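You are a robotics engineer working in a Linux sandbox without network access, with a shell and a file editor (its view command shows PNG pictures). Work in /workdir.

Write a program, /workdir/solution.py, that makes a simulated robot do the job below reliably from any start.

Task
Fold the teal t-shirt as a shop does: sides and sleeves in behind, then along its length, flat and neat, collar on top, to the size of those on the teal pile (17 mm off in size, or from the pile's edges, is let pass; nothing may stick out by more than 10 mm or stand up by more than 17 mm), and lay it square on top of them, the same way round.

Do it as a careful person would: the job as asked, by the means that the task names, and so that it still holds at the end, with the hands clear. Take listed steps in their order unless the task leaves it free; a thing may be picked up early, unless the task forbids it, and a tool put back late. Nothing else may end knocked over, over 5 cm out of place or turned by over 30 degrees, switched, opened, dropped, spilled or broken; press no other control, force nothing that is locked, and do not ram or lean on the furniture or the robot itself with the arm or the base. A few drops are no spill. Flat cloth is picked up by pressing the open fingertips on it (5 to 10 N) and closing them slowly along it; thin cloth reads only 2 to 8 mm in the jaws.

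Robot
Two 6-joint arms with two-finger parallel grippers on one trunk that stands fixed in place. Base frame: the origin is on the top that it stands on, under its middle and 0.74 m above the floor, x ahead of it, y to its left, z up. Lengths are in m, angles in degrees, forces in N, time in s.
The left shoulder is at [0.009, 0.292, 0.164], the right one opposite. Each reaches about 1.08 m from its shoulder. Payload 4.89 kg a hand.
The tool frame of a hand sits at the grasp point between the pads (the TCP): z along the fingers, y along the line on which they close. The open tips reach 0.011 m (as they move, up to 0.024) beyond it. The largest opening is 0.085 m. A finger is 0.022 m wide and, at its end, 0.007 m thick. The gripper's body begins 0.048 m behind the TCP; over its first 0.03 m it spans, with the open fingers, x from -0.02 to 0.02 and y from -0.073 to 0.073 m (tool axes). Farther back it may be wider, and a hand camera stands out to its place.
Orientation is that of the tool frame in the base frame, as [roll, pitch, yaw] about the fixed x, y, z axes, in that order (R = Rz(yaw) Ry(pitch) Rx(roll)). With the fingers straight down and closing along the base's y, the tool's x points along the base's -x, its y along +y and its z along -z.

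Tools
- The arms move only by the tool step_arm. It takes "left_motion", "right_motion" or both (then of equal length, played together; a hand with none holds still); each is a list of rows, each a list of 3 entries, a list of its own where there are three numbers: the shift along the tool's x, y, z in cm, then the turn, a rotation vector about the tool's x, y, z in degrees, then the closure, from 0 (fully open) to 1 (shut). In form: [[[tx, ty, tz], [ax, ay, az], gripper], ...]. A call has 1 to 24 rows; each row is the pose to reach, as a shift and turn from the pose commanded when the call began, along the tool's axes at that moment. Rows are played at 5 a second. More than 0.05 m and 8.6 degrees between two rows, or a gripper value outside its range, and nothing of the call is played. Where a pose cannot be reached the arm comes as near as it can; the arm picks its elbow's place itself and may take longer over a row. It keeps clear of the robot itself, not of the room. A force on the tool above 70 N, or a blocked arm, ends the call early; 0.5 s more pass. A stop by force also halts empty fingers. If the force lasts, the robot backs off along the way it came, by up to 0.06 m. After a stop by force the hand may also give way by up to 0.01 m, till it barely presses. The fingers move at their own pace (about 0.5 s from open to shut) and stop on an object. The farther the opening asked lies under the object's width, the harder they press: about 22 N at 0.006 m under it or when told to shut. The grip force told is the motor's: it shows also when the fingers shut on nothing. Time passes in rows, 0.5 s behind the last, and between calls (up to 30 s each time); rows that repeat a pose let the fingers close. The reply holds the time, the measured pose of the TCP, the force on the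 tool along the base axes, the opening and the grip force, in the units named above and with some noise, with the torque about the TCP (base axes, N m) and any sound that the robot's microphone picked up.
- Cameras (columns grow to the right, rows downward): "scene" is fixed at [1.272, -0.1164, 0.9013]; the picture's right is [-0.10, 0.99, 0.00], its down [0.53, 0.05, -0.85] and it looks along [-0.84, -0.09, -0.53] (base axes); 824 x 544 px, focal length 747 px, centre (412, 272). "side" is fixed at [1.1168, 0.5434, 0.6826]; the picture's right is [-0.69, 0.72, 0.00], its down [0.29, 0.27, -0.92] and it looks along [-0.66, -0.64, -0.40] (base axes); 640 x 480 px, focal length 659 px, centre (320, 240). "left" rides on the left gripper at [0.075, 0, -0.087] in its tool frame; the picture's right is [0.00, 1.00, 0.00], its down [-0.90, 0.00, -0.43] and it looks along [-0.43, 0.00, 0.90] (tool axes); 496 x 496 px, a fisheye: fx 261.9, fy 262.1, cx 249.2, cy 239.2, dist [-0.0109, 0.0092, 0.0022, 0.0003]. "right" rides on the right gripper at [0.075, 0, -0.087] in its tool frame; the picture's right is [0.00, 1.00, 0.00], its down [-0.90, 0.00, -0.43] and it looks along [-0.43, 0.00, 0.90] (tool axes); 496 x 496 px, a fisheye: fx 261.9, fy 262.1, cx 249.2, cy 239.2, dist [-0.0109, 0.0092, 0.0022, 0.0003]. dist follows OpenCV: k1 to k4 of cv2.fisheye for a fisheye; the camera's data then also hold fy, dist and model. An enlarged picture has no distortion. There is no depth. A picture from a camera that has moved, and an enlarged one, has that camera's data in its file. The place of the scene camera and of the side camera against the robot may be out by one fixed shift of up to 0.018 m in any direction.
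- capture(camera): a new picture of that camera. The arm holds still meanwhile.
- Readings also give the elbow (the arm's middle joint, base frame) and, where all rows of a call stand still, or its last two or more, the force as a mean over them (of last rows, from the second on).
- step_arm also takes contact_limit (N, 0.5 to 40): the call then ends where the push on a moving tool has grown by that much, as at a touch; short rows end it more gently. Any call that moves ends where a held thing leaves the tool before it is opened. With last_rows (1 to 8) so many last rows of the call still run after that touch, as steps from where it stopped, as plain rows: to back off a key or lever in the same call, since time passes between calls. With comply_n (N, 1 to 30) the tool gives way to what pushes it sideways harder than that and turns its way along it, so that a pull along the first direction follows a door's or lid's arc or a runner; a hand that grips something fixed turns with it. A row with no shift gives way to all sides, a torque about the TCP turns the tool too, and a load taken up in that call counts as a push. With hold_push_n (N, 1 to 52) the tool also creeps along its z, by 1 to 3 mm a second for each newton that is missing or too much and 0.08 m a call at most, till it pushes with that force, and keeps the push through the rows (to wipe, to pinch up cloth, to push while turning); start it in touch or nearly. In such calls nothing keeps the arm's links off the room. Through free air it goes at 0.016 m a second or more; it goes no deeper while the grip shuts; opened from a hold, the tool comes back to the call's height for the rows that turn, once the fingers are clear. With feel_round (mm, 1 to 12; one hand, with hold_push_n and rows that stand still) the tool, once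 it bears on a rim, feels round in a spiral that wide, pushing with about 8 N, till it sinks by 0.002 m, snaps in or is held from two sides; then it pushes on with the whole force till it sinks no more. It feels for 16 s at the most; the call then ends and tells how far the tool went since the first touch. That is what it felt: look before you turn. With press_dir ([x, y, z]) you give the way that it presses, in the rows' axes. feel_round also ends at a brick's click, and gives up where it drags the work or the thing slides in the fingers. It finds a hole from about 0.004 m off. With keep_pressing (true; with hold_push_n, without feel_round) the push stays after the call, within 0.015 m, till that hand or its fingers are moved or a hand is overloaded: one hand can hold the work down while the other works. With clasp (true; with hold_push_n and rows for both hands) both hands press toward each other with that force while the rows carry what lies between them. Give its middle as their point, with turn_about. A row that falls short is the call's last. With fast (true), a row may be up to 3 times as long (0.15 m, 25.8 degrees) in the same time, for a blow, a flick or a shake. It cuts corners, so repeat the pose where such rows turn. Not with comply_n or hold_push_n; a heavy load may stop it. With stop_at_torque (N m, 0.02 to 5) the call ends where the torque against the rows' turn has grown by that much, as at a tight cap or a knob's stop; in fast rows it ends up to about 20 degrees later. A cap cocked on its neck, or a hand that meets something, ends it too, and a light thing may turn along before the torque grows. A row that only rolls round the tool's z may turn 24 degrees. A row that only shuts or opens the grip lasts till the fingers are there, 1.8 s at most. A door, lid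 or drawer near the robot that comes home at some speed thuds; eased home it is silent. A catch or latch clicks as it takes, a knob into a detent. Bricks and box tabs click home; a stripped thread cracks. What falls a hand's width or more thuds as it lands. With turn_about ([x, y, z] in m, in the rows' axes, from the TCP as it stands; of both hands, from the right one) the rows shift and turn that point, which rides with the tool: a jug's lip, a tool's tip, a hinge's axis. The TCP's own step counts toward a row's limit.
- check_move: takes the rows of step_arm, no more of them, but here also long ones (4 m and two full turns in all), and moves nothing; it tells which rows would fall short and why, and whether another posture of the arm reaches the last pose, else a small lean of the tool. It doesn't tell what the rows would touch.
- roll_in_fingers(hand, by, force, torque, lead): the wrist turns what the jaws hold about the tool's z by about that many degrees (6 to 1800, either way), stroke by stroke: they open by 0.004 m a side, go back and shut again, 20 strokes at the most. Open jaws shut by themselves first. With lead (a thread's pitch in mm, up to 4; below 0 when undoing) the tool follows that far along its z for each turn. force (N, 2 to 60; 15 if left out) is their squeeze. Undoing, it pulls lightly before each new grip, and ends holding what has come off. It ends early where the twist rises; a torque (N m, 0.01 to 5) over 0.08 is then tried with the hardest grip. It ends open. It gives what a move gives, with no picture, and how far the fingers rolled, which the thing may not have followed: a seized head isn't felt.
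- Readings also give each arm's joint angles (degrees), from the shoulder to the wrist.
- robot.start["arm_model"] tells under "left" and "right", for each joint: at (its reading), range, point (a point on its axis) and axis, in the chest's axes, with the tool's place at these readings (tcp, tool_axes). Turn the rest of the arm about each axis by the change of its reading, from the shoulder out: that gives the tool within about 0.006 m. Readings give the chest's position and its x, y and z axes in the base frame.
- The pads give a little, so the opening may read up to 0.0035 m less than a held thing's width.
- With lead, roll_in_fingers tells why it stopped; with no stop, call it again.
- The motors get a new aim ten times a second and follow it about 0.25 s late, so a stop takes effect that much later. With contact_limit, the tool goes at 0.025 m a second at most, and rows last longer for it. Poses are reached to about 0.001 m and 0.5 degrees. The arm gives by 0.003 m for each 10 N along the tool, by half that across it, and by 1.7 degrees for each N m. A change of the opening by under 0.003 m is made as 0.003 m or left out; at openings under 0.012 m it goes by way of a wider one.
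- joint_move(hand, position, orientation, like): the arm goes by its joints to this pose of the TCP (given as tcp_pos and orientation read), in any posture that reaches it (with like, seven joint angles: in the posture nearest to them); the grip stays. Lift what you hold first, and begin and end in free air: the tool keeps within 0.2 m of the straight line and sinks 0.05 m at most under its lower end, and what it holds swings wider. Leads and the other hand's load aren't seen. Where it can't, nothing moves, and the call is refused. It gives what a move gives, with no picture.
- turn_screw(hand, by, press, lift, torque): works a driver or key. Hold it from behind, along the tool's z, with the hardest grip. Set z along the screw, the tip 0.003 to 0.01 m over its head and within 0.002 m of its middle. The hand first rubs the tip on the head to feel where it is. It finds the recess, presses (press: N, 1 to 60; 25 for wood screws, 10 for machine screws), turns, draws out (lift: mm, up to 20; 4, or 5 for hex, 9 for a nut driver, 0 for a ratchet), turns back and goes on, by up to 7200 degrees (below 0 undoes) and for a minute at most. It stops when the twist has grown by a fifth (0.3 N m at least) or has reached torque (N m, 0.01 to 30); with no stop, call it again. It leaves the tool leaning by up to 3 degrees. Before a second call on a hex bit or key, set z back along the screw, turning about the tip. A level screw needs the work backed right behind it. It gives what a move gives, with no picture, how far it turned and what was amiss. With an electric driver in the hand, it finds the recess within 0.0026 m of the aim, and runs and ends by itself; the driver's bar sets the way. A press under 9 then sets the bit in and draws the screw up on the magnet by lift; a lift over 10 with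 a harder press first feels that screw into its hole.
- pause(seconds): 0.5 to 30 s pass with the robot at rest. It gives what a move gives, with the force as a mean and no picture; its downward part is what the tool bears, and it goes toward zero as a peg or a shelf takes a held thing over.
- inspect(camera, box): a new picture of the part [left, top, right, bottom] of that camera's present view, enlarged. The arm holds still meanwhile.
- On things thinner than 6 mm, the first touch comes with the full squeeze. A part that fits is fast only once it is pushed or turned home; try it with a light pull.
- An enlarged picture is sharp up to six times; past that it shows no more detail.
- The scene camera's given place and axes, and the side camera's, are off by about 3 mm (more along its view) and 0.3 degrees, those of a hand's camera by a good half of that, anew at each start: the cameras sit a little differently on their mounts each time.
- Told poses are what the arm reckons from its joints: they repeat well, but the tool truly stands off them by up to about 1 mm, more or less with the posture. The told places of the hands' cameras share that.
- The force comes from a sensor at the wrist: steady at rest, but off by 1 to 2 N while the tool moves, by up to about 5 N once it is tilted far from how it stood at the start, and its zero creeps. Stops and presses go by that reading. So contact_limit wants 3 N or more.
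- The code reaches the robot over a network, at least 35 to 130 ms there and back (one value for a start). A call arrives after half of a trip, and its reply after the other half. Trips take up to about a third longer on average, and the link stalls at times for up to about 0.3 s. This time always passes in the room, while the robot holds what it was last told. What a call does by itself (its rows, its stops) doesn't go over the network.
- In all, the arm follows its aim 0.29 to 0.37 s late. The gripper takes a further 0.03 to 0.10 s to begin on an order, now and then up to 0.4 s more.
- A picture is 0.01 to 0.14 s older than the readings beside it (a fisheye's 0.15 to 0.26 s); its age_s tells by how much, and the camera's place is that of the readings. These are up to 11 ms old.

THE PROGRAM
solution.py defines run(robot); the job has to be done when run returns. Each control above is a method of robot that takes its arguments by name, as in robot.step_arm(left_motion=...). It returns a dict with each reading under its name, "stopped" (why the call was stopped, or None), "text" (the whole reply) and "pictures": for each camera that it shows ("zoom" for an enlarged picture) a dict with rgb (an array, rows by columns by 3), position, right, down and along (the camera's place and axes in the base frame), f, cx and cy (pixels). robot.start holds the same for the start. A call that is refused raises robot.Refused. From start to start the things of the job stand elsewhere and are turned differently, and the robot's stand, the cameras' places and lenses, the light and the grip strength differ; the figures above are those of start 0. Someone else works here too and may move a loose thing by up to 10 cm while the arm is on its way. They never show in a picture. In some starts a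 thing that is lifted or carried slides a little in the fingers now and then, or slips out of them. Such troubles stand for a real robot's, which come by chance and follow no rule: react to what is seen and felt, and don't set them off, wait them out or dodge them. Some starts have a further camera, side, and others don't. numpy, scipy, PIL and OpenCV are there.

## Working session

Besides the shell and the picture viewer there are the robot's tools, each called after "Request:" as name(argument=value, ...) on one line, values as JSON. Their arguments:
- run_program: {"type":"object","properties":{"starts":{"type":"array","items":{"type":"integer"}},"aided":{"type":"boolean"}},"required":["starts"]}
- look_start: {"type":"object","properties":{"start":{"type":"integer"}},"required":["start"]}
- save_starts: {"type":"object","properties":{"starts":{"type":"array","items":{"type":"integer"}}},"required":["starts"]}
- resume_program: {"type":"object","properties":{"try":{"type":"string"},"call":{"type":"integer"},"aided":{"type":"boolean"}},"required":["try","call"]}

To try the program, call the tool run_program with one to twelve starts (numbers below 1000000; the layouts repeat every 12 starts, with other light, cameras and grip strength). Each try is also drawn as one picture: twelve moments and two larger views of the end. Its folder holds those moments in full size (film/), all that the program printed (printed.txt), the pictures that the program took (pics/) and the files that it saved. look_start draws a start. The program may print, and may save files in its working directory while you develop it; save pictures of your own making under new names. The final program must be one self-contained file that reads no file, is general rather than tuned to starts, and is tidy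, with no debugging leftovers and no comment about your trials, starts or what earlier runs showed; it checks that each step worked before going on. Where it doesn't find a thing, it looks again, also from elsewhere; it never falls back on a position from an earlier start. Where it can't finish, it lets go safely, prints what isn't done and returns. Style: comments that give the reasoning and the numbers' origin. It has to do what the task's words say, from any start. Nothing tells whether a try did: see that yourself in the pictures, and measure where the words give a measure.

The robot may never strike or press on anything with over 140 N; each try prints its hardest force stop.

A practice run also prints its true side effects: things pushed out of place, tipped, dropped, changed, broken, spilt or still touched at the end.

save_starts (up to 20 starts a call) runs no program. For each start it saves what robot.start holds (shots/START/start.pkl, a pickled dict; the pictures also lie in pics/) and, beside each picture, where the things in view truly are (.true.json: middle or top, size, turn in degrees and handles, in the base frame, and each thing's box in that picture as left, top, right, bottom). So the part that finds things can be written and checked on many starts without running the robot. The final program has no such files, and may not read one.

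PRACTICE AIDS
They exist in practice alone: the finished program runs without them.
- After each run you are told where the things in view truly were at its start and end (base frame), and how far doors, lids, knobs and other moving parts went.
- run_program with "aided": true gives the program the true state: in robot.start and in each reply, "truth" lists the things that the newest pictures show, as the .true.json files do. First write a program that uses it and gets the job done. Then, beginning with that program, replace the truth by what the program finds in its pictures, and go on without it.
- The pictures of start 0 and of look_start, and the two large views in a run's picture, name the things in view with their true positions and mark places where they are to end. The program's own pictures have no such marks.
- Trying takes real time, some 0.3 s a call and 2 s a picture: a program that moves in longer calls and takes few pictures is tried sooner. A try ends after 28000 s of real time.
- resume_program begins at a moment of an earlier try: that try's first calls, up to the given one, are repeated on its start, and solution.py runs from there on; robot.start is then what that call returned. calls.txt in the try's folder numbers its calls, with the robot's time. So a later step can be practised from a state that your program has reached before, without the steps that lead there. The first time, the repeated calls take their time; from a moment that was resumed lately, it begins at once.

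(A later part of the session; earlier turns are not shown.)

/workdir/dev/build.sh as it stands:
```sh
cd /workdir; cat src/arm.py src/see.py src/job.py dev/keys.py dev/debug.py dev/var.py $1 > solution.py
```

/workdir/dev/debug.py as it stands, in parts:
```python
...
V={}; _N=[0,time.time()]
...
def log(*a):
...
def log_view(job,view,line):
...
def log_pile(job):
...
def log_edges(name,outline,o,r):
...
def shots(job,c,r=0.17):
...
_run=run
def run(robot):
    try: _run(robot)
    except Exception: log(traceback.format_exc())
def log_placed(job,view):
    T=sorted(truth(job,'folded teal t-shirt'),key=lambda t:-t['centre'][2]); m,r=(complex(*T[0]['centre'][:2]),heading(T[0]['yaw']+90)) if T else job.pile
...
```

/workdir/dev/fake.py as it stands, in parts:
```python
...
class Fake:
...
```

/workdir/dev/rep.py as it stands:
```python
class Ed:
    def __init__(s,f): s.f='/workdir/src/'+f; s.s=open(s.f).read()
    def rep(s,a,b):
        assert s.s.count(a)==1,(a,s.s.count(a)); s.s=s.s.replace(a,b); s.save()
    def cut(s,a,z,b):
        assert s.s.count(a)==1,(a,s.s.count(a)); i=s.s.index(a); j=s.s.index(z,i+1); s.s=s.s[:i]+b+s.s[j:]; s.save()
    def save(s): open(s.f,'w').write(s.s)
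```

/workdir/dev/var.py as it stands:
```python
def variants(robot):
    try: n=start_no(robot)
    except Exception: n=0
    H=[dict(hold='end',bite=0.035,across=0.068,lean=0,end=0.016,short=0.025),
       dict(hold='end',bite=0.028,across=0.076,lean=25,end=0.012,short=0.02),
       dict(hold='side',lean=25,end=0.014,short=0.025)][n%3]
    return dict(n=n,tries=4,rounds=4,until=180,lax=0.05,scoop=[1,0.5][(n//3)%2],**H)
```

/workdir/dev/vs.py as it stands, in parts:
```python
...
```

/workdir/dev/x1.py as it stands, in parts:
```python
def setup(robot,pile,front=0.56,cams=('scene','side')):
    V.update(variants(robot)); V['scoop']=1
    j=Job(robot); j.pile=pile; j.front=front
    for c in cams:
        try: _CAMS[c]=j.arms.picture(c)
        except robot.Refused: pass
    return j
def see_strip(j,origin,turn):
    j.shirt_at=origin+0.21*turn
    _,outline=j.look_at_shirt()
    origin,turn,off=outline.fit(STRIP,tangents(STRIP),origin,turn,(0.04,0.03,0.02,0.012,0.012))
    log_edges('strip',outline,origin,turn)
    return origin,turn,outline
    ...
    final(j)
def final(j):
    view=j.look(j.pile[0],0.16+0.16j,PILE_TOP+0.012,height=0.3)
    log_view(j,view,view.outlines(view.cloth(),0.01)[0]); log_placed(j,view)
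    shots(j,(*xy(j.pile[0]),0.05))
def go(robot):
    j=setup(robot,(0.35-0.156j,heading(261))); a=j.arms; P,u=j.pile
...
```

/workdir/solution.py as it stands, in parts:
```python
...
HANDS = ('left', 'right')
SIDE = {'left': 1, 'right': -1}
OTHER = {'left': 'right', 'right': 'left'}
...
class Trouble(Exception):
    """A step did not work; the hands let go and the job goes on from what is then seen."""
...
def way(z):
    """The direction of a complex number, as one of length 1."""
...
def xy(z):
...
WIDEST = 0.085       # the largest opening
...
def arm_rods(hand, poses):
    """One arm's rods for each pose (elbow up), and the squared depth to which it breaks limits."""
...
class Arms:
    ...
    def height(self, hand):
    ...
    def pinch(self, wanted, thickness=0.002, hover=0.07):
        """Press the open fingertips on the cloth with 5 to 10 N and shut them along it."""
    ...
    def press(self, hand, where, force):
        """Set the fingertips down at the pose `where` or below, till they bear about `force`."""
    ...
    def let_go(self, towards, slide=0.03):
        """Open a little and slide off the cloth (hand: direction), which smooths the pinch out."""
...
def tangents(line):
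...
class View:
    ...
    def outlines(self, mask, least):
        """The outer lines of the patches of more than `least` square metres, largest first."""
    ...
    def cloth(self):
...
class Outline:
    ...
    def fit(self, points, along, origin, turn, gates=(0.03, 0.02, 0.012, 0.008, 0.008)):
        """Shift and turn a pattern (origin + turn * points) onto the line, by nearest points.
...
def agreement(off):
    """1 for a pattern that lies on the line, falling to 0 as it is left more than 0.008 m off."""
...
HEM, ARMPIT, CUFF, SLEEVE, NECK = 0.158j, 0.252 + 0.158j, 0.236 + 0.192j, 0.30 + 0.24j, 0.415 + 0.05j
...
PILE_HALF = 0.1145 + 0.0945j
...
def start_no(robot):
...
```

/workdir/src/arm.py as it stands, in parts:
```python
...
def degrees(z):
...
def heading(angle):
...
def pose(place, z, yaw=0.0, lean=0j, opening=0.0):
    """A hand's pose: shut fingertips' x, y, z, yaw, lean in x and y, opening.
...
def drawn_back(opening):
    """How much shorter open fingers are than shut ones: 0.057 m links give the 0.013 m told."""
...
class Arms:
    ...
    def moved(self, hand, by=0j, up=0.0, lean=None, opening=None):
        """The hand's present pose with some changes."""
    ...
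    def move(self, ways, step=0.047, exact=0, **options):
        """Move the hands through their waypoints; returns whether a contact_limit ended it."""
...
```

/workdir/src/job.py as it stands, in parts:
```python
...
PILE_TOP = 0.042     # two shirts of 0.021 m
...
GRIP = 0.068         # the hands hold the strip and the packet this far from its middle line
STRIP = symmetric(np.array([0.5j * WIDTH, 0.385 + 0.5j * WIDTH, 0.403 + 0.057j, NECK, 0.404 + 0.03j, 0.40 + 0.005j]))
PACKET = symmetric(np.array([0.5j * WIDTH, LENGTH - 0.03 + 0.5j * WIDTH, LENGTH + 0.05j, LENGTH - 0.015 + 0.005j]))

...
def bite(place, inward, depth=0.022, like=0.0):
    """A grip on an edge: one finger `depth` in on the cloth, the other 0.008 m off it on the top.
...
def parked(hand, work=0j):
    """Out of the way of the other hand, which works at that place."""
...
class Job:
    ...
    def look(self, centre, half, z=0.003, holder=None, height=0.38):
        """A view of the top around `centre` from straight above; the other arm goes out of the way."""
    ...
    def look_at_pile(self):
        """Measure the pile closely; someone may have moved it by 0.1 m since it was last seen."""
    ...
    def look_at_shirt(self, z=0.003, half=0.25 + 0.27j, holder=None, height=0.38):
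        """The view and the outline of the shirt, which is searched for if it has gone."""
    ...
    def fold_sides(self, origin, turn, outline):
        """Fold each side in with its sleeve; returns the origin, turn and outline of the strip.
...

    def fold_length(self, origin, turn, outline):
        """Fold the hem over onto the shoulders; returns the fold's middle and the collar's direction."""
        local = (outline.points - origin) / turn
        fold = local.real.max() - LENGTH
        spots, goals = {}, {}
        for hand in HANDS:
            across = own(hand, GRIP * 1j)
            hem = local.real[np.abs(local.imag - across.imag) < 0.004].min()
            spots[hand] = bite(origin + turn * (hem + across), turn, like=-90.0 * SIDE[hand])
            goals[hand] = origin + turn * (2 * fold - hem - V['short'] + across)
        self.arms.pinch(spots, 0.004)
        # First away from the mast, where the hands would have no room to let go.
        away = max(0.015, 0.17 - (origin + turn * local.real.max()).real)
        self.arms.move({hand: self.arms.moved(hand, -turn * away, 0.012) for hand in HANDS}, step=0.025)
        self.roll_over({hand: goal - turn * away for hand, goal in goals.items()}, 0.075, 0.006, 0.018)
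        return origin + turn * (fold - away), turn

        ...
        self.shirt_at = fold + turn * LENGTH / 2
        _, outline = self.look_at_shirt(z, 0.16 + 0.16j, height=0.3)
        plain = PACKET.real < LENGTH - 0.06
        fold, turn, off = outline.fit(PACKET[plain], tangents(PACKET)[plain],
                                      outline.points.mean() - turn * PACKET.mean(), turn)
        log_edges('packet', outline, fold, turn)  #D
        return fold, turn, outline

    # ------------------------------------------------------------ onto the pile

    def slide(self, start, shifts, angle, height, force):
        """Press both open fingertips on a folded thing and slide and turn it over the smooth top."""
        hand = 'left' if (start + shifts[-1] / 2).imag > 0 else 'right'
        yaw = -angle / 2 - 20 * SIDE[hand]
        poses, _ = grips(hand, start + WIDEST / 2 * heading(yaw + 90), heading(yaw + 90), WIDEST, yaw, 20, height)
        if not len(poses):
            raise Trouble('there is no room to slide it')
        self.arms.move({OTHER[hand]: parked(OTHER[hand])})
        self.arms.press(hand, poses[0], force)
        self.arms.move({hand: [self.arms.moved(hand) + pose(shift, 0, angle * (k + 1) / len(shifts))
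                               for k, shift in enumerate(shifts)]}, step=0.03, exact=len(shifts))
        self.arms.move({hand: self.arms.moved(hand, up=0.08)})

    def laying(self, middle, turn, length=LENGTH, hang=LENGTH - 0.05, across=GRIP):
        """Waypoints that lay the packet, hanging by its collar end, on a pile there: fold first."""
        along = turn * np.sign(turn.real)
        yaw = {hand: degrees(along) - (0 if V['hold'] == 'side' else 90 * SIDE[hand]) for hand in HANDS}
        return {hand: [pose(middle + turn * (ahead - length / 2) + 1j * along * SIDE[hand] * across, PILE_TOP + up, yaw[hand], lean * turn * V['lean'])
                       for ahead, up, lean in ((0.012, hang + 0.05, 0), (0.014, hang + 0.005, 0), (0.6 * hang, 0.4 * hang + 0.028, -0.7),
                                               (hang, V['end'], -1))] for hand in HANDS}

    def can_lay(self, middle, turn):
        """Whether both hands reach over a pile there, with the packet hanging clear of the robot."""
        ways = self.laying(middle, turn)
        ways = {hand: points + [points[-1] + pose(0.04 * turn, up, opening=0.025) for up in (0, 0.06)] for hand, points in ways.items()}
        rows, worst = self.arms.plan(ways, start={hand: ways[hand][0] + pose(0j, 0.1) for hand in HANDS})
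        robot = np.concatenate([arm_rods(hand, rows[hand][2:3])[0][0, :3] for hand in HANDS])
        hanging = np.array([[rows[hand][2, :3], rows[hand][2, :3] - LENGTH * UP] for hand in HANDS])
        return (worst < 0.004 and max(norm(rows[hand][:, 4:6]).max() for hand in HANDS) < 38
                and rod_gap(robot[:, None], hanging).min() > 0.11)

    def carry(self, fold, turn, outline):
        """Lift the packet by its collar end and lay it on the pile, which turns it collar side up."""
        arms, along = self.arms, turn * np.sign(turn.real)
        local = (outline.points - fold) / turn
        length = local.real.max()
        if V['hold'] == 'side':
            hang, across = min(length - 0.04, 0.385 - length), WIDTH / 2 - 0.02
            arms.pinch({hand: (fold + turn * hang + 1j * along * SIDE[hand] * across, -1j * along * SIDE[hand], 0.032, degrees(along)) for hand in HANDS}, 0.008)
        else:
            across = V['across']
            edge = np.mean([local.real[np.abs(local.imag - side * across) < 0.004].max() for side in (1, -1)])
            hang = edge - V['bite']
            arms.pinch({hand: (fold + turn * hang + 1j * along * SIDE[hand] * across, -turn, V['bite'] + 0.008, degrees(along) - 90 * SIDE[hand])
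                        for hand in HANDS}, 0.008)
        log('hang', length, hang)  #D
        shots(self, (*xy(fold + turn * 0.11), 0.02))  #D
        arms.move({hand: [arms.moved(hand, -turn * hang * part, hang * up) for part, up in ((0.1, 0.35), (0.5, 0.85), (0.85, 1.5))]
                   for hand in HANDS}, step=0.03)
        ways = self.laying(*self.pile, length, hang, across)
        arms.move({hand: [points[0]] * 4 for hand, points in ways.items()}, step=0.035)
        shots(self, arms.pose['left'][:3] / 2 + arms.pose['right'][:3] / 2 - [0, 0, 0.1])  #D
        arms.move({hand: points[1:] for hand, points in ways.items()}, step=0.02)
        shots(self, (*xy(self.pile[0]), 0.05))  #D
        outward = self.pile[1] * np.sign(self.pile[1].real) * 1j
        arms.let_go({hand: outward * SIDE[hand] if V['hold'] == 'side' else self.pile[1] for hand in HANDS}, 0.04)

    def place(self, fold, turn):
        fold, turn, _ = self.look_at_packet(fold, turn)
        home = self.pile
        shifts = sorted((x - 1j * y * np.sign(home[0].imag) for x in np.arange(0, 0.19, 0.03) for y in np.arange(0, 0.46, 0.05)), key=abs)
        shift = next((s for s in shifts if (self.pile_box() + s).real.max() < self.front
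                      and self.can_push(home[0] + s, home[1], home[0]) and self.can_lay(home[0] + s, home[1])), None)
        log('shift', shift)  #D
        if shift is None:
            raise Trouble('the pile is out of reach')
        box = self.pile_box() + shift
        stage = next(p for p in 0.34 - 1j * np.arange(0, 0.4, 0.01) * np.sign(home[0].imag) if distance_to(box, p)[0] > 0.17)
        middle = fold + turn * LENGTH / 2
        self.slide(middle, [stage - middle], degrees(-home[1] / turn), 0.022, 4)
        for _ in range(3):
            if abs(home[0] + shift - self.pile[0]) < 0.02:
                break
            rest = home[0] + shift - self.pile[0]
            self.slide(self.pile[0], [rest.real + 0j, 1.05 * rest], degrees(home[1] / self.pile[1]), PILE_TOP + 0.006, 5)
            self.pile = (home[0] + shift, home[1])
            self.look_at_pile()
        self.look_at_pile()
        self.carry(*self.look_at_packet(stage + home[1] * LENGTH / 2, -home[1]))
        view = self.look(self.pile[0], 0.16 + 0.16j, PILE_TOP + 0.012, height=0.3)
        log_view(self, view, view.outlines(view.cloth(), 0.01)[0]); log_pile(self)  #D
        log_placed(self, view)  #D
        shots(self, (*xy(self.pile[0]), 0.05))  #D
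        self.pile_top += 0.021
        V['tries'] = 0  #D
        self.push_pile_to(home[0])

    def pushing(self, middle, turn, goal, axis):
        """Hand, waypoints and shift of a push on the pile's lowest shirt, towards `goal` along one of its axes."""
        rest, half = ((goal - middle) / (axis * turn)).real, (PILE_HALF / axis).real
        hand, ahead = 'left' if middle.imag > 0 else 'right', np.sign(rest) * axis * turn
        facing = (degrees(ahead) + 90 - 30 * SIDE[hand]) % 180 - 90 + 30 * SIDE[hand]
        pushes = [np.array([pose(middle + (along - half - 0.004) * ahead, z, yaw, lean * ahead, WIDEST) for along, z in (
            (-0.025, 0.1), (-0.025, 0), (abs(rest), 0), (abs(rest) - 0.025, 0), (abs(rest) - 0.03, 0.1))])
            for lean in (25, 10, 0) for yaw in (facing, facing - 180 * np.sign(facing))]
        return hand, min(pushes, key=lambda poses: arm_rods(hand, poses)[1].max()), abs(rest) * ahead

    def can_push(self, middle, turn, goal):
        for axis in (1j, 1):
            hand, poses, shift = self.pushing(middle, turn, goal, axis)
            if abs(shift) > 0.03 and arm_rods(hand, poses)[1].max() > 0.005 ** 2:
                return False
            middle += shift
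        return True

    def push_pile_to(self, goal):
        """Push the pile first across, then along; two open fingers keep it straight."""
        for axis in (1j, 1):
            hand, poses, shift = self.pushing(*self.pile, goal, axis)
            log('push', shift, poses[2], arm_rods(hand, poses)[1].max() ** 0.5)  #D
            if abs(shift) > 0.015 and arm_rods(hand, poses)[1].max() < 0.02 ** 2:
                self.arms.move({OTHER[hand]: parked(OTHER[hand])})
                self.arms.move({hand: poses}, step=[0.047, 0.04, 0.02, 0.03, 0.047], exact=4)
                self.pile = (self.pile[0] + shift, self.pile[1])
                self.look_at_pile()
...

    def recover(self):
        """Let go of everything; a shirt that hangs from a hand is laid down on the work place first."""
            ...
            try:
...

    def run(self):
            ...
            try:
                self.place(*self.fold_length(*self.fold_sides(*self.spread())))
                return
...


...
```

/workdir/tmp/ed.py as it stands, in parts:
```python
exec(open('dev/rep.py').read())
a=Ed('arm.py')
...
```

View /workdir/tmp/a.png

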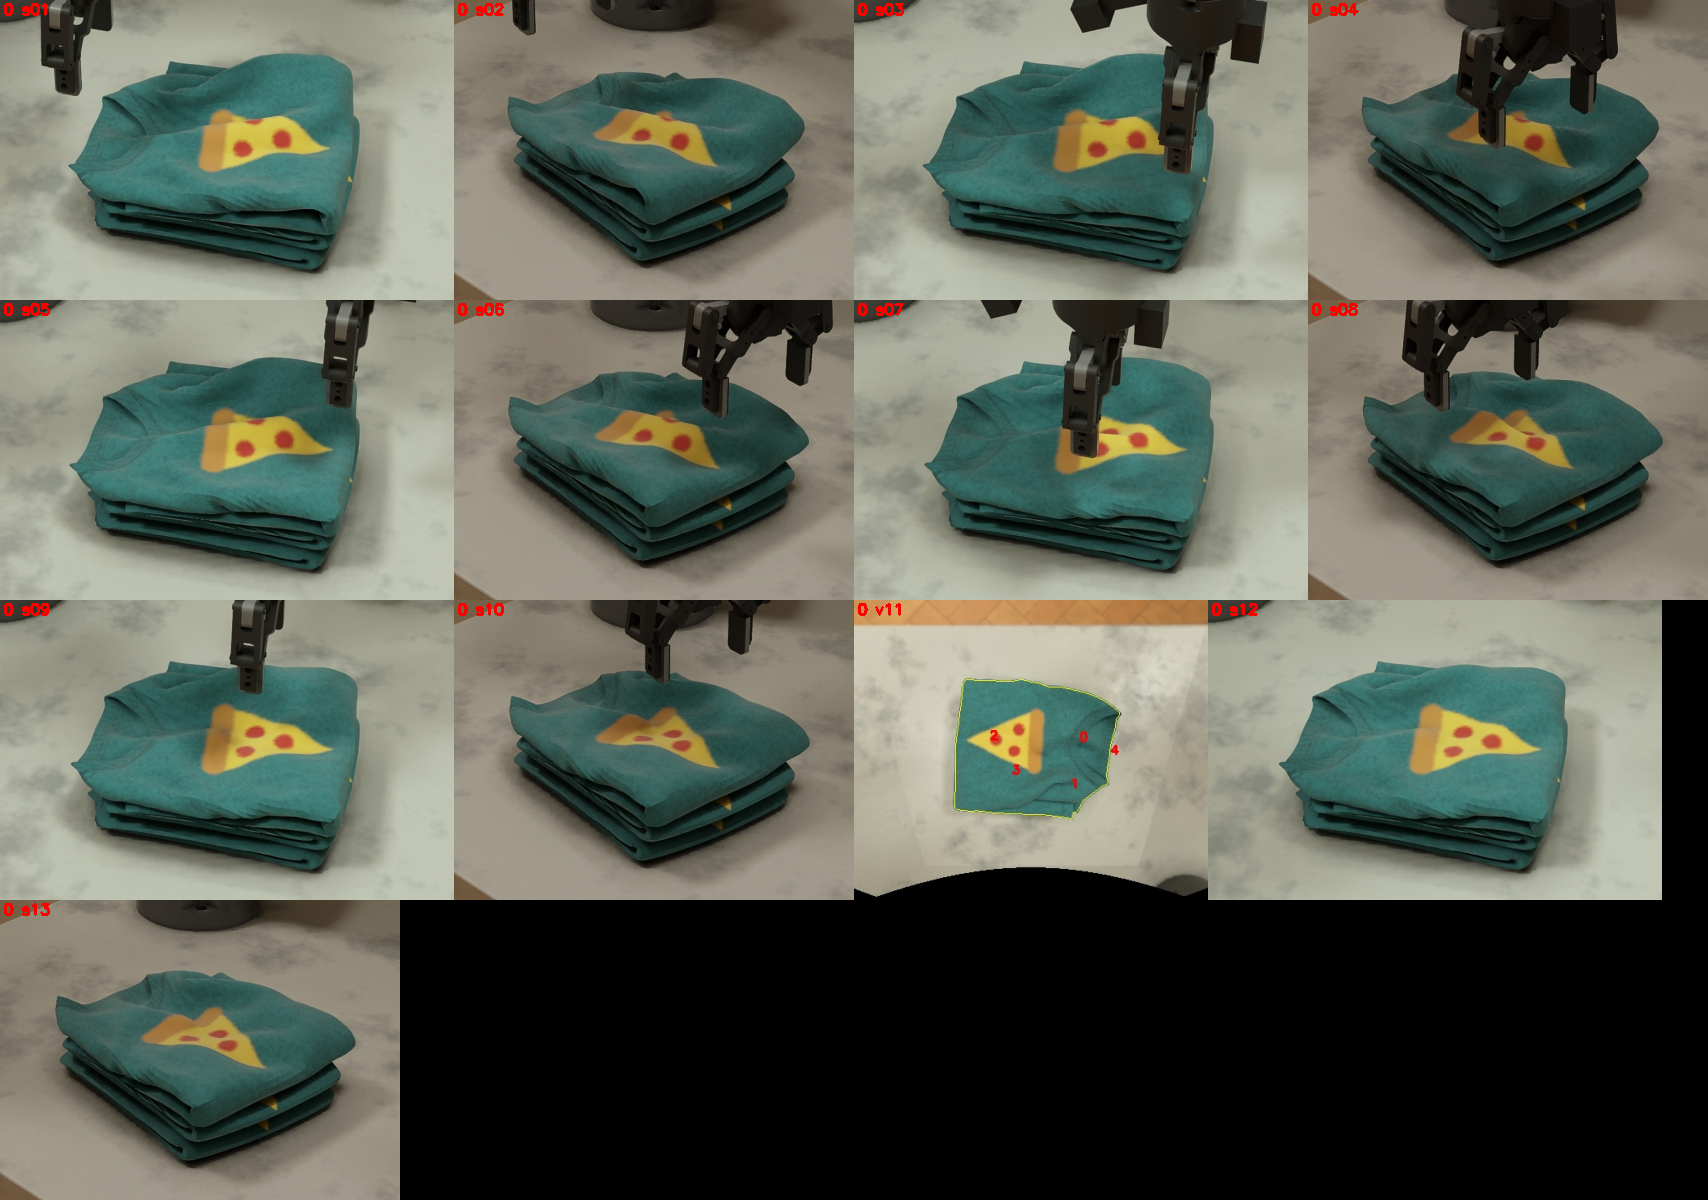

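```bash
cd /workdir && tail -8 runs/026_start0/calls.txt; cat dev/x0.py > dev/x1.py; cat >> dev/x1.py <<'E'
def go(robot):
    j=setup(robot,(0.35-0.156j,heading(261))); a=j.arms; P,u=j.pile
    h='right'
    def at(s,c,z,yaw=90,op=0.085,lean=0j): return pose(P+u*(s+1j*c),z-drawn_back(op),yaw+degrees(u)+90,lean,op)
    a.move({h:at(-0.095,0.04,0.12)})
    for s in(-0.095,-0.05,-0.005,0.04,0.08):
        a.move({h:[at(s,c,z) for c in(0.04,0,-0.04) for z in(0.095,0.056,0.095)]},step=0.04)
    a.move({h:a.moved(h,up=0.08)})
    final(j)
    j.slide(P,[0.38-0.281j-P],-90,PILE_TOP+0.025,5)
    j.pile=(0.38-0.281j,u*-1j)
    final(j)
E
sh dev/build.sh dev/x1.py
```

```text
162 276.4 s step_arm
163 276.5 s inspect
164 276.6 s inspect
165 279.6 s step_arm
166 279.7 s capture
167 279.8 s inspect
168 280.0 s inspect
169 280.1 s inspect
```

Request:
resume_program(try="026_start0", call=165, aided=true)

```text
start 0: the program ran to its end; ended at 319 s after 29 calls; force stops 0; side effects: none; picture: runs/027_start0/film.png
truly, at the start (base frame, m): teal t-shirt middle [0.191, -0.082, 0.032], its own corners (two of the hem, then the upper outer ends) [[0.268, -0.042, 0.002], [0.2, -0.083, 0.002], [0.115, -0.002, 0.001], [0.268, -0.136, 0.001]], the middle of its top edge [0.097, -0.083, 0.002], 21% lying open; folded teal t-shirt middle [0.38, -0.281, 0.031], turned 90.0 degrees; folded teal t-shirt middle [0.37, -0.284, 0.01], turned 87.0 degrees
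truly, at the end (base frame, m): teal t-shirt middle [0.396, -0.28, 0.054], its own corners (two of the hem, then the upper outer ends) [[0.306, -0.303, 0.053], [0.315, -0.234, 0.055], [0.437, -0.299, 0.046], [0.402, -0.248, 0.056]], the middle of its top edge [0.26, -0.286, 0.04], 29% lying open; folded teal t-shirt middle [0.381, -0.28, 0.031], turned 84.0 degrees; folded teal t-shirt middle [0.372, -0.273, 0.01], turned 82.0 degrees
```

```bash
cd /workdir; cat runs/027_start0/log.txt | cut -c1-200; python3 dev/vs.py 027 400 '[sv][0-9]*.jpg' 0 1500
```

```text
  step 10 t 282.7 real 79  err 0.001 (r (0.404 -0.069 0.130) [0.3, -0.1, 0.7] 0.0851) top (0.082)
  step 9 t 285.3 real 89  err 0.001 (r (0.324 -0.056 0.105) [0.2, 0.1, 0.1] 0.0851) top (0.082)
  step 12 t 288.4 real 99  err 0.001 (r (0.317 -0.101 0.105) [0.0, 0.3, 0.0] 0.0851) top (0.082)
  step 12 t 291.6 real 109  err 0.001 (r (0.310 -0.145 0.105) [0.4, 0.2, 0.2] 0.0851) top (0.081)
  step 11 t 294.6 real 116  err 0.001 (r (0.303 -0.190 0.105) [0.2, -0.1, 0.1] 0.0851) top (0.080)
  step 11 t 297.7 real 121  err 0.001 (r (0.297 -0.229 0.105) [0.0, 0.0, 0.1] 0.0851) top (0.080)
  step 2 t 298.9 real 122  err 0.001 (r (0.299 -0.229 0.185) [-0.1, 0.1, 0.1] 0.0851) top (0.080)
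  step 11 t 301.9 real 124  err 0.000 (r (0.430 -0.156 0.324) [0.2, -0.2, 0.2] 0.0401) top (0.080)
TRUTH view 1 t 301.9 ((0.369 -0.233 0.054) (0.301 -0.220 0.054) (0.372 -0.101 0.046) (0.321 -0.134 0.059)) (0.350 -0.279 0.041) top 0.080 open 0.290 rect (0.191 0.176)
EDGES placed 0.368-0.043j -99.0 sides -103/89 -100/94 -97/98 -92/98 -90/95 ends 13/196 9/216 2/230 1/231 0/232
FINAL top 0.080 corners (-0.105+0.085j -0.097-0.106j 0.079-0.094j 0.123+0.070j) own (0.073+0.031j 0.071-0.038j -0.058+0.013j -0.017-0.032j) pile moved -0.000-0.000j
TRUTH shot 3 top 0.080
  step 1 t 303.4 real 128  err 0.001 (l (0.420 0.501 0.324) [-0.2, 0.3, 0.2] 0.0405) top (0.080)
  step 11 t 306.8 real 131  err 0.001 (r (0.349 -0.156 0.077) [-0.1, 0.1, 1.1] 0.0851) top (0.078)
  step 1 t 307.8 real 136  err 0.001 (r (0.349 -0.156 0.073) [0.1, -0.2, 0.8] 0.0851) top (0.078)
  step 1 t 308.8 real 142  err 0.001 (r (0.349 -0.156 0.070) [0.0, 0.1, 1.2] 0.0851) top (0.078)
  step 1 t 309.8 real 148  err 0.001 (r (0.349 -0.156 0.066) [-0.2, 0.3, 2.1] 0.0851) top (0.077)
  step 1 t 310.7 real 153  err 0.002 (r (0.349 -0.156 0.064) [-0.5, 0.1, 2.8] 0.0851) top (0.077)
  step 1 t 311.7 real 160  err 0.002 (r (0.349 -0.156 0.062) [-0.1, -0.2, 3.5] 0.0851) top (0.077)
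  step 1 t 312.7 real 167  err 0.003 (r (0.349 -0.156 0.061) [-0.5, -0.6, 6.7] 0.0851) top (0.078)
  step 11 t 315.7 real 194  err 0.002 (r (0.380 -0.280 0.061) [0.4, 1.4, 5.4] 0.0857) top (0.079)
  step 2 t 316.8 real 201  err 0.001 (r (0.379 -0.281 0.140) [-0.2, 0.0, 0.3] 0.0851) top (0.082)
  step 5 t 318.6 real 202  err 0.001 (r (0.460 -0.280 0.324) [0.0, 0.0, 0.2] 0.0401) top (0.082)
TRUTH view 4 t 318.6 ((0.306 -0.303 0.053) (0.315 -0.234 0.055) (0.437 -0.299 0.046) (0.402 -0.248 0.056)) (0.260 -0.286 0.040) top 0.082 open 0.290 rect (0.174 0.170)
EDGES placed 0.495-0.292j 174.0 sides -108/85 -104/91 -100/95 -95/94 -93/92 ends 12/196 8/219 2/227 0/230 0/224
FINAL top 0.082 corners (-0.095-0.108j 0.078-0.093j 0.122+0.071j -0.103+0.085j) own (0.072+0.031j 0.070-0.039j -0.058+0.013j -0.018-0.034j) pile moved -0.001-0.001j
TRUTH shot 6 top 0.082
(1200, 1138, 3)
```

View /workdir/tmp/a.png

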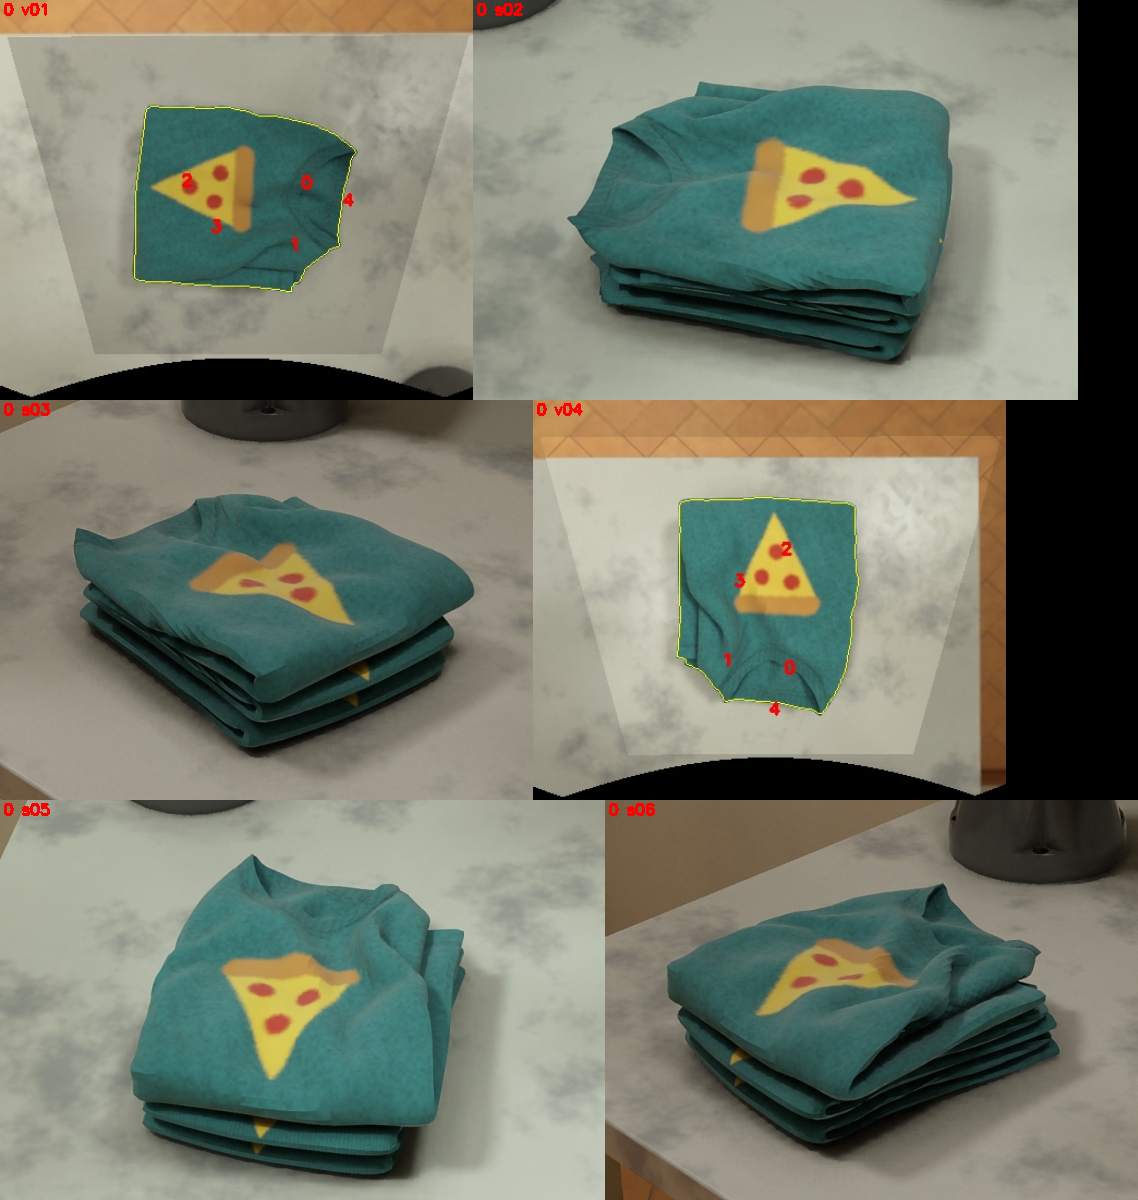

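```bash
cd /workdir && mkdir -p old/src_022 && cp src/*.py old/src_022/ && python3 - <<'E'
exec(open('dev/rep.py').read()); j=Ed('job.py')
j.cut("    def fold_length(self, origin, turn, outline):","    def recover(self):",'''    # ------------------------------------------------------------ onto the pile

    def slide(self, hand, spot, opening, height, force, motions):
        """Press the open fingertips on `spot` and take what lies under them along over the smooth top.

        `motions` lists (place, angle) for that spot to pass through. Returns whether there was room.
        """
        arms, turned = self.arms, motions[-1][1]
        tracks = [np.array([pose(place, height + 0.011 * abs(np.sin(np.radians(tilt))), yaw + angle, tilt * heading(yaw + angle), opening)
                            for place, angle in ((spot, 0), *motions)])
                  for tilt in (0, -12, 12, -24, 24) for yaw in -turned / 2 + SIDE[hand] * np.array([-20, -45, 0, -70, 20, 45, -110])]
        track = next((track for track in tracks if arm_rods(hand, np.r_[track, track + pose(0j, 0.07)])[1].max() < 1e-6), None)
        if track is None:
            return False
        arms.move({OTHER[hand]: parked(OTHER[hand], motions[-1][0])})
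        arms.press(hand, track[0], force)
        arms.move({hand: track[1:] + pose(0j, arms.height(hand) - track[0][2])}, step=0.03, exact=len(motions))
        arms.move({hand: arms.moved(hand, up=0.08)})
        return True

    def swing_strip(self, origin, turn):
        """Turn the strip by its collar end till its hem points to the pile's side; returns its origin and turn.

        Pulled sideways at one end it swings about a point 0.15 m from the other and hardly bends.
        """
        side = np.sign(self.home[0].imag)
        pivot, angle = origin + 0.15 * turn, degrees(-1j * side / turn)
        arc = [(pivot + 0.235 * turn * heading(a), a) for a in np.linspace(0, angle, 7)[1:]]
        end = min(arc[-1][0].real, self.front - 0.16) - 1j * side * (V.get('hem_y', 0.08) + 0.385)
        if not self.slide('left' if side < 0 else 'right', origin + 0.385 * turn, 0.04, 0.008, 4, arc + [(end, angle)]):
            raise Trouble('there is no room to turn the shirt')
        return end + 0.385j * side, -1j * side

    def slide_pile(self, middle, turn, height):
        """Slide and turn the pile to there; it turns on the first two thirds of the way."""
        start, angle = self.pile[0], degrees(turn / self.pile[1])
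        motions = [(start + part * (middle - start), min(1, 1.5 * part) * angle * V.get('lag', 1.05)) for part in np.arange(1, 7) / 6]
        hands = sorted(HANDS, key=lambda hand: -SIDE[hand] * self.home[0].imag)
        if not any(self.slide(hand, start, WIDEST, height, 5, motions) for hand in hands):
            raise Trouble('there is no room to slide the pile')
        self.pile = (middle, turn)

    def look_at_strip(self, origin, turn):
        self.shirt_at = origin + 0.21 * turn
        _, outline = self.look_at_shirt()
        origin, turn, off = outline.fit(STRIP, tangents(STRIP), origin, turn, (0.06, 0.04, 0.03, 0.02, 0.012, 0.012))
        log_edges('strip', outline, origin, turn); log('fit', agreement(off), off.max())  #D
        return origin, turn, outline

    def across(self, direction):
        """For each hand the way to its side of something that lies along y: the one on the pile's side works nearer the robot."""
        outward = 1j * direction * np.sign((1j * direction).real)
        return {hand: -outward * SIDE[hand] * np.sign(self.home[0].imag) for hand in HANDS}

    def take_end(self, outline, origin, outward, spread, depth):
        """Pinch that end of the strip which points `outward` with both hands, `spread` from its middle line."""
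        local, spots = (outline.points - origin) / outward, {}
        for hand, across in self.across(outward).items():
            edge = local.real[np.abs(local.imag - spread * (across / outward).imag) < 0.004].max()
            # The cameras point away from each other.
            spots[hand] = bite(origin + edge * outward + spread * across, -outward, depth, -180.0 * SIDE[hand] * (across.real > 0))
        self.arms.pinch(spots, 0.004)

    def over_pile(self, path, **options):
        """Move both hands through (distance from the pile's fold end, height above the pile, spread, lean)."""
        middle, turn = self.pile
        self.arms.move({hand: [pose(middle + turn * (ahead - PILE_HALF.real) + spread * across, PILE_TOP + up, self.arms.pose[hand][3], -lean * turn)
                               for ahead, up, spread, lean in path] for hand, across in self.across(turn).items()}, **options)

    def lay_hem_on_pile(self, origin, turn, outline):
        self.take_end(outline, origin, -turn, GRIP, 0.022)
        self.over_pile([(-0.03, 0.04, GRIP, 0), (0.02, 0.14, GRIP, 0), (0.05, 0.175, GRIP, 0)], step=0.025)
        self.over_pile([(V.get('hem', 0.18), 0.008, GRIP, 0)], step=0.02)
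        self.arms.let_go(dict.fromkeys(HANDS, self.pile[1]), 0.018)

    def fold_collar_over(self):
        middle, turn = self.pile
        self.shirt_at = middle - 0.2 * turn
        view, outline = self.look_at_shirt()
        log_pile(self); shots(self, (*xy(middle - 0.1 * turn), 0.03), 0.25)  #D
        top, neck = STRIP.real > 0.3, ((middle - outline.points) / turn).real.max()
        origin, along, _ = outline.fit(STRIP[top], tangents(STRIP)[top], middle - turn * (neck - NECK.real), -turn)
        log_edges('foot', outline, origin, along); log('neck from edge', neck - PILE_HALF.real)  #D
        G = V.get('G', 0.075)
        self.take_end(outline, origin, along, G, V.get('depth', 0.024))
        self.over_pile([(s, z, G + g, lean) for s, z, g, lean in V['up']], step=0.025)
        shots(self, self.arms.pose['left'][:3] / 2 + self.arms.pose['right'][:3] / 2 - [0, 0, 0.08], 0.2)  #D
        self.over_pile([(s, z, G + g, lean) for s, z, g, lean in V['down']], step=0.02)
        shots(self, (*xy(middle), 0.05))  #D
        self.arms.let_go(dict.fromkeys(HANDS, turn), 0.018)

    def pat(self, spots):
        """Press the folded shirt flat at the given places on the pile, with both open fingertips across it."""
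        middle, turn = self.pile
        hand = 'left' if middle.imag > 0 else 'right'
        yaw = (degrees(turn) + 90 + 20 * SIDE[hand]) % 180 - 90 - 20 * SIDE[hand]
        self.arms.move({OTHER[hand]: parked(OTHER[hand])})
        taps = [pose(middle + turn * spot, PILE_TOP + up - drawn_back(WIDEST), yaw, opening=WIDEST)
                for spot in spots for up in (0.055, V.get('pat', 0.012), V.get('pat', 0.012), V.get('pat', 0.012), 0.055, 0.055)]
        self.arms.move({hand: [taps[0] + pose(0j, 0.03)] + taps + [taps[-1] + pose(0j, 0.05)]})

    def place(self, origin, turn):
        self.home = self.pile
        origin, turn, _ = self.look_at_strip(*self.swing_strip(origin, turn))
        goal = (origin - turn * (PILE_HALF.real + 0.05), -turn)
        for _ in range(3):
            self.slide_pile(*goal, PILE_TOP + 0.006)
            self.look_at_pile()
            if abs(self.pile[0] - goal[0]) < 0.015 and abs(degrees(self.pile[1] / goal[1])) < 6:
                break
        self.lay_hem_on_pile(*self.look_at_strip(origin, turn))
        self.fold_collar_over()
        final(self)  #D
        self.pat(PATS)
        final(self)  #D
        V['tries'] = 0  #D
        self.slide_pile(*self.home, PILE_TOP + 0.02)
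        final(self)  #D

''')
j.rep("self.place(*self.fold_length(*self.fold_sides(*self.spread())))","self.place(*self.fold_sides(*self.spread())[:2])")
j.cut("PACKET = ","\n\ndef own","PATS = [x + 1j * y for x in (-0.095, -0.045, 0.005, 0.055) for y in (0.04, -0.04)]\n")
s=open('dev/debug.py').read()
s+='''def final(j):
    view=j.look(j.pile[0],0.16+0.16j,PILE_TOP+0.012,height=0.3)
    log_view(j,view,view.outlines(view.cloth(),0.01)[0]); log_placed(j,view)
    shots(j,(*xy(j.pile[0]),0.05))
'''
open('dev/debug.py','w').write(s)
x=open('dev/x0.py').read(); x=x[:x.index('def see_strip')]+"""def run(robot):
    try: go(robot)
    except Exception: log(traceback.format_exc())
"""
x=x.replace("j.pile=pile;","j.pile=j.home=pile;")
open('dev/x0.py','w').write(x)
open('dev/var.py','w').write('''def variants(robot):
    try: n=start_no(robot)
    except Exception: n=0
    return dict(n=n,tries=4,rounds=4,until=180,lax=0.05,scoop=1,
      up=[(-0.14,0.05,0,-10),(-0.05,0.16,0.003,0),(0.02,0.2,0.005,10)],
      down=[(0.12,0.125,0.005,25),(0.2,0.02,0.005,30)])
''')
E
cat dev/x0.py > dev/x1.py; cat >> dev/x1.py <<'E'
def go(robot):
    j=setup(robot,(0.38-0.281j,-1+0j)); a=j.arms
    j.pat=lambda s:0
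    _s=j.slide_pile
    j.slide_pile=lambda m,t,h: _s(m,t,h) if h<0.05 else 0
    global final
    _f=final; c=[0]
    def final(j):
        c[0]+=1
        if c[0]==1: _f(j)
    j.place(0.517+0.11j,-1+0j)
E
sh dev/build.sh dev/x1.py; sed -i 's/^def final(j):$/def final(j):/' solution.py; python3 - <<'E'
import os; os.chdir('/workdir/tmp')
exec(open('/workdir/solution.py').read()); exec(open('/workdir/dev/fake.py').read())
R=Fake(0); j=Job(R); V.update(variants(R)); j.home=j.pile=(0.38-0.281j,-1+0j)
j.arms.press=lambda h,w,f:(print('press',h,np.round(w,3)),j.arms.move({h:w}))
open('log.txt','w').close()
print(j.swing_strip(0.517+0.11j,-1+0j))
j.slide_pile(0.367-0.085j,-1j,0.048)
E
grep -v step tmp/log.txt
```

```text
press left [ 1.32e-01  1.10e-01  1.20e-02  0.00e+00 -2.40e+01  0.00e+00  4.00e-02]
(np.complex128(0.367+0.08000000000000002j), 1j)
press right [  0.38   -0.281   0.048 -27.25    0.      0.      0.085]
```

Request:
resume_program(try="022_start0", call=91, aided=true)

```text
start 0: the program ran to its end; ended at 270 s after 58 calls; force stops 0; side effects: shirt pile was pushed out of place; picture: runs/028_start0/film.png
truly, at the start (base frame, m): teal t-shirt middle [0.191, -0.082, 0.032], its own corners (two of the hem, then the upper outer ends) [[0.268, -0.042, 0.002], [0.2, -0.083, 0.002], [0.115, -0.002, 0.001], [0.268, -0.136, 0.001]], the middle of its top edge [0.097, -0.083, 0.002], 21% lying open; folded teal t-shirt middle [0.38, -0.281, 0.031], turned 90.0 degrees; folded teal t-shirt middle [0.37, -0.284, 0.01], turned 87.0 degrees
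truly, at the end (base frame, m): teal t-shirt middle [0.447, -0.063, 0.056], its own corners (two of the hem, then the upper outer ends) [[0.489, -0.151, 0.051], [0.421, -0.149, 0.058], [0.405, -0.099, 0.05], [0.486, -0.052, 0.055]], the middle of its top edge [0.478, -0.176, 0.046], 29% lying open; folded teal t-shirt middle [0.445, -0.083, 0.031], turned -174.0 degrees; folded teal t-shirt middle [0.449, -0.095, 0.01], turned -176.0 degrees
```

```bash
cd /workdir; grep -v '^  step' runs/028_start0/log.txt | cut -c1-220; python3 dev/vs.py 028 330 '[sv][0-9]*.jpg' 0 2000
```

```text
TRUTH view 1 t 193.3 ((0.445 0.084 0.011) (0.369 0.084 0.018) (0.398 0.400 0.014) (0.336 0.389 0.008)) (0.369 0.498 0.003) top 0.036 open 0.550 rect (0.434 0.148)
EDGES strip 0.412+0.082j 97.6 sides -94/92 -95/95 -96/97 -96/98 -96/98 -97/97 -95/97 -96/98 -97/97 -96/93 ends -13/407 -10/422 -8/418 -8/429 -7/415
fit 0.697 0.021
pile 0.449-0.080j -82.7 (((0.445 -0.082 0.031) -83.0) ((0.450 -0.093 0.010) -85.0))
TRUTH view 2 t 214.5 ((0.445 0.084 0.011) (0.369 0.084 0.018) (0.398 0.400 0.014) (0.336 0.389 0.008)) (0.369 0.498 0.003) top 0.036 open 0.550 rect (0.434 0.148)
EDGES strip 0.413+0.081j 97.7 sides -94/92 -95/95 -96/97 -96/97 -96/98 -97/97 -95/96 -96/97 -97/96 -95/93 ends -13/408 -9/422 -8/418 -8/430 -6/416
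fit 0.704 0.021
pinched ((left 0.004 7.400) (right 0.004 7.900))
TRUTH view 3 t 239.6 ((0.486 -0.150 0.057) (0.416 -0.153 0.061) (0.439 0.155 0.014) (0.378 0.144 0.008)) (0.410 0.254 0.002) top 0.061 open 0.530 rect (0.417 0.150)
pile 0.446-0.082j -82.8 (((0.445 -0.083 0.031) -84.0) ((0.449 -0.095 0.010) -86.0))
TRUTH shot 5 top 0.061
EDGES foot 0.426-0.148j 93.2 sides -107/88 -104/93 -100/95 -97/96 -91/94 ends 199/393 197/411 194/401 190/413 187/393
neck from edge 0.238
pinched ((left 0.003 7.700) (right 0.000 6.300))
pinched ((right 0.005 6.600))
TRUTH shot 7 top 0.258
TRUTH shot 9 top 0.086
TRUTH view 10 t 268.9 ((0.489 -0.151 0.051) (0.421 -0.149 0.058) (0.405 -0.099 0.050) (0.486 -0.052 0.055)) (0.478 -0.176 0.046) top 0.080 open 0.290 rect (0.198 0.194)
EDGES placed 0.433+0.031j -84.0 sides -99/101 -95/104 -94/111 -91/112 -86/105 ends 0/210 -3/212 -8/209 -8/214 -9/211
FINAL top 0.080 corners (0.079+0.096j -0.119+0.094j -0.109-0.100j 0.097-0.082j) own (0.072+0.037j 0.063-0.031j 0.012-0.041j -0.027+0.044j) pile moved 0.001-0.002j
TRUTH shot 12 top 0.080
(990, 1878, 3)
```

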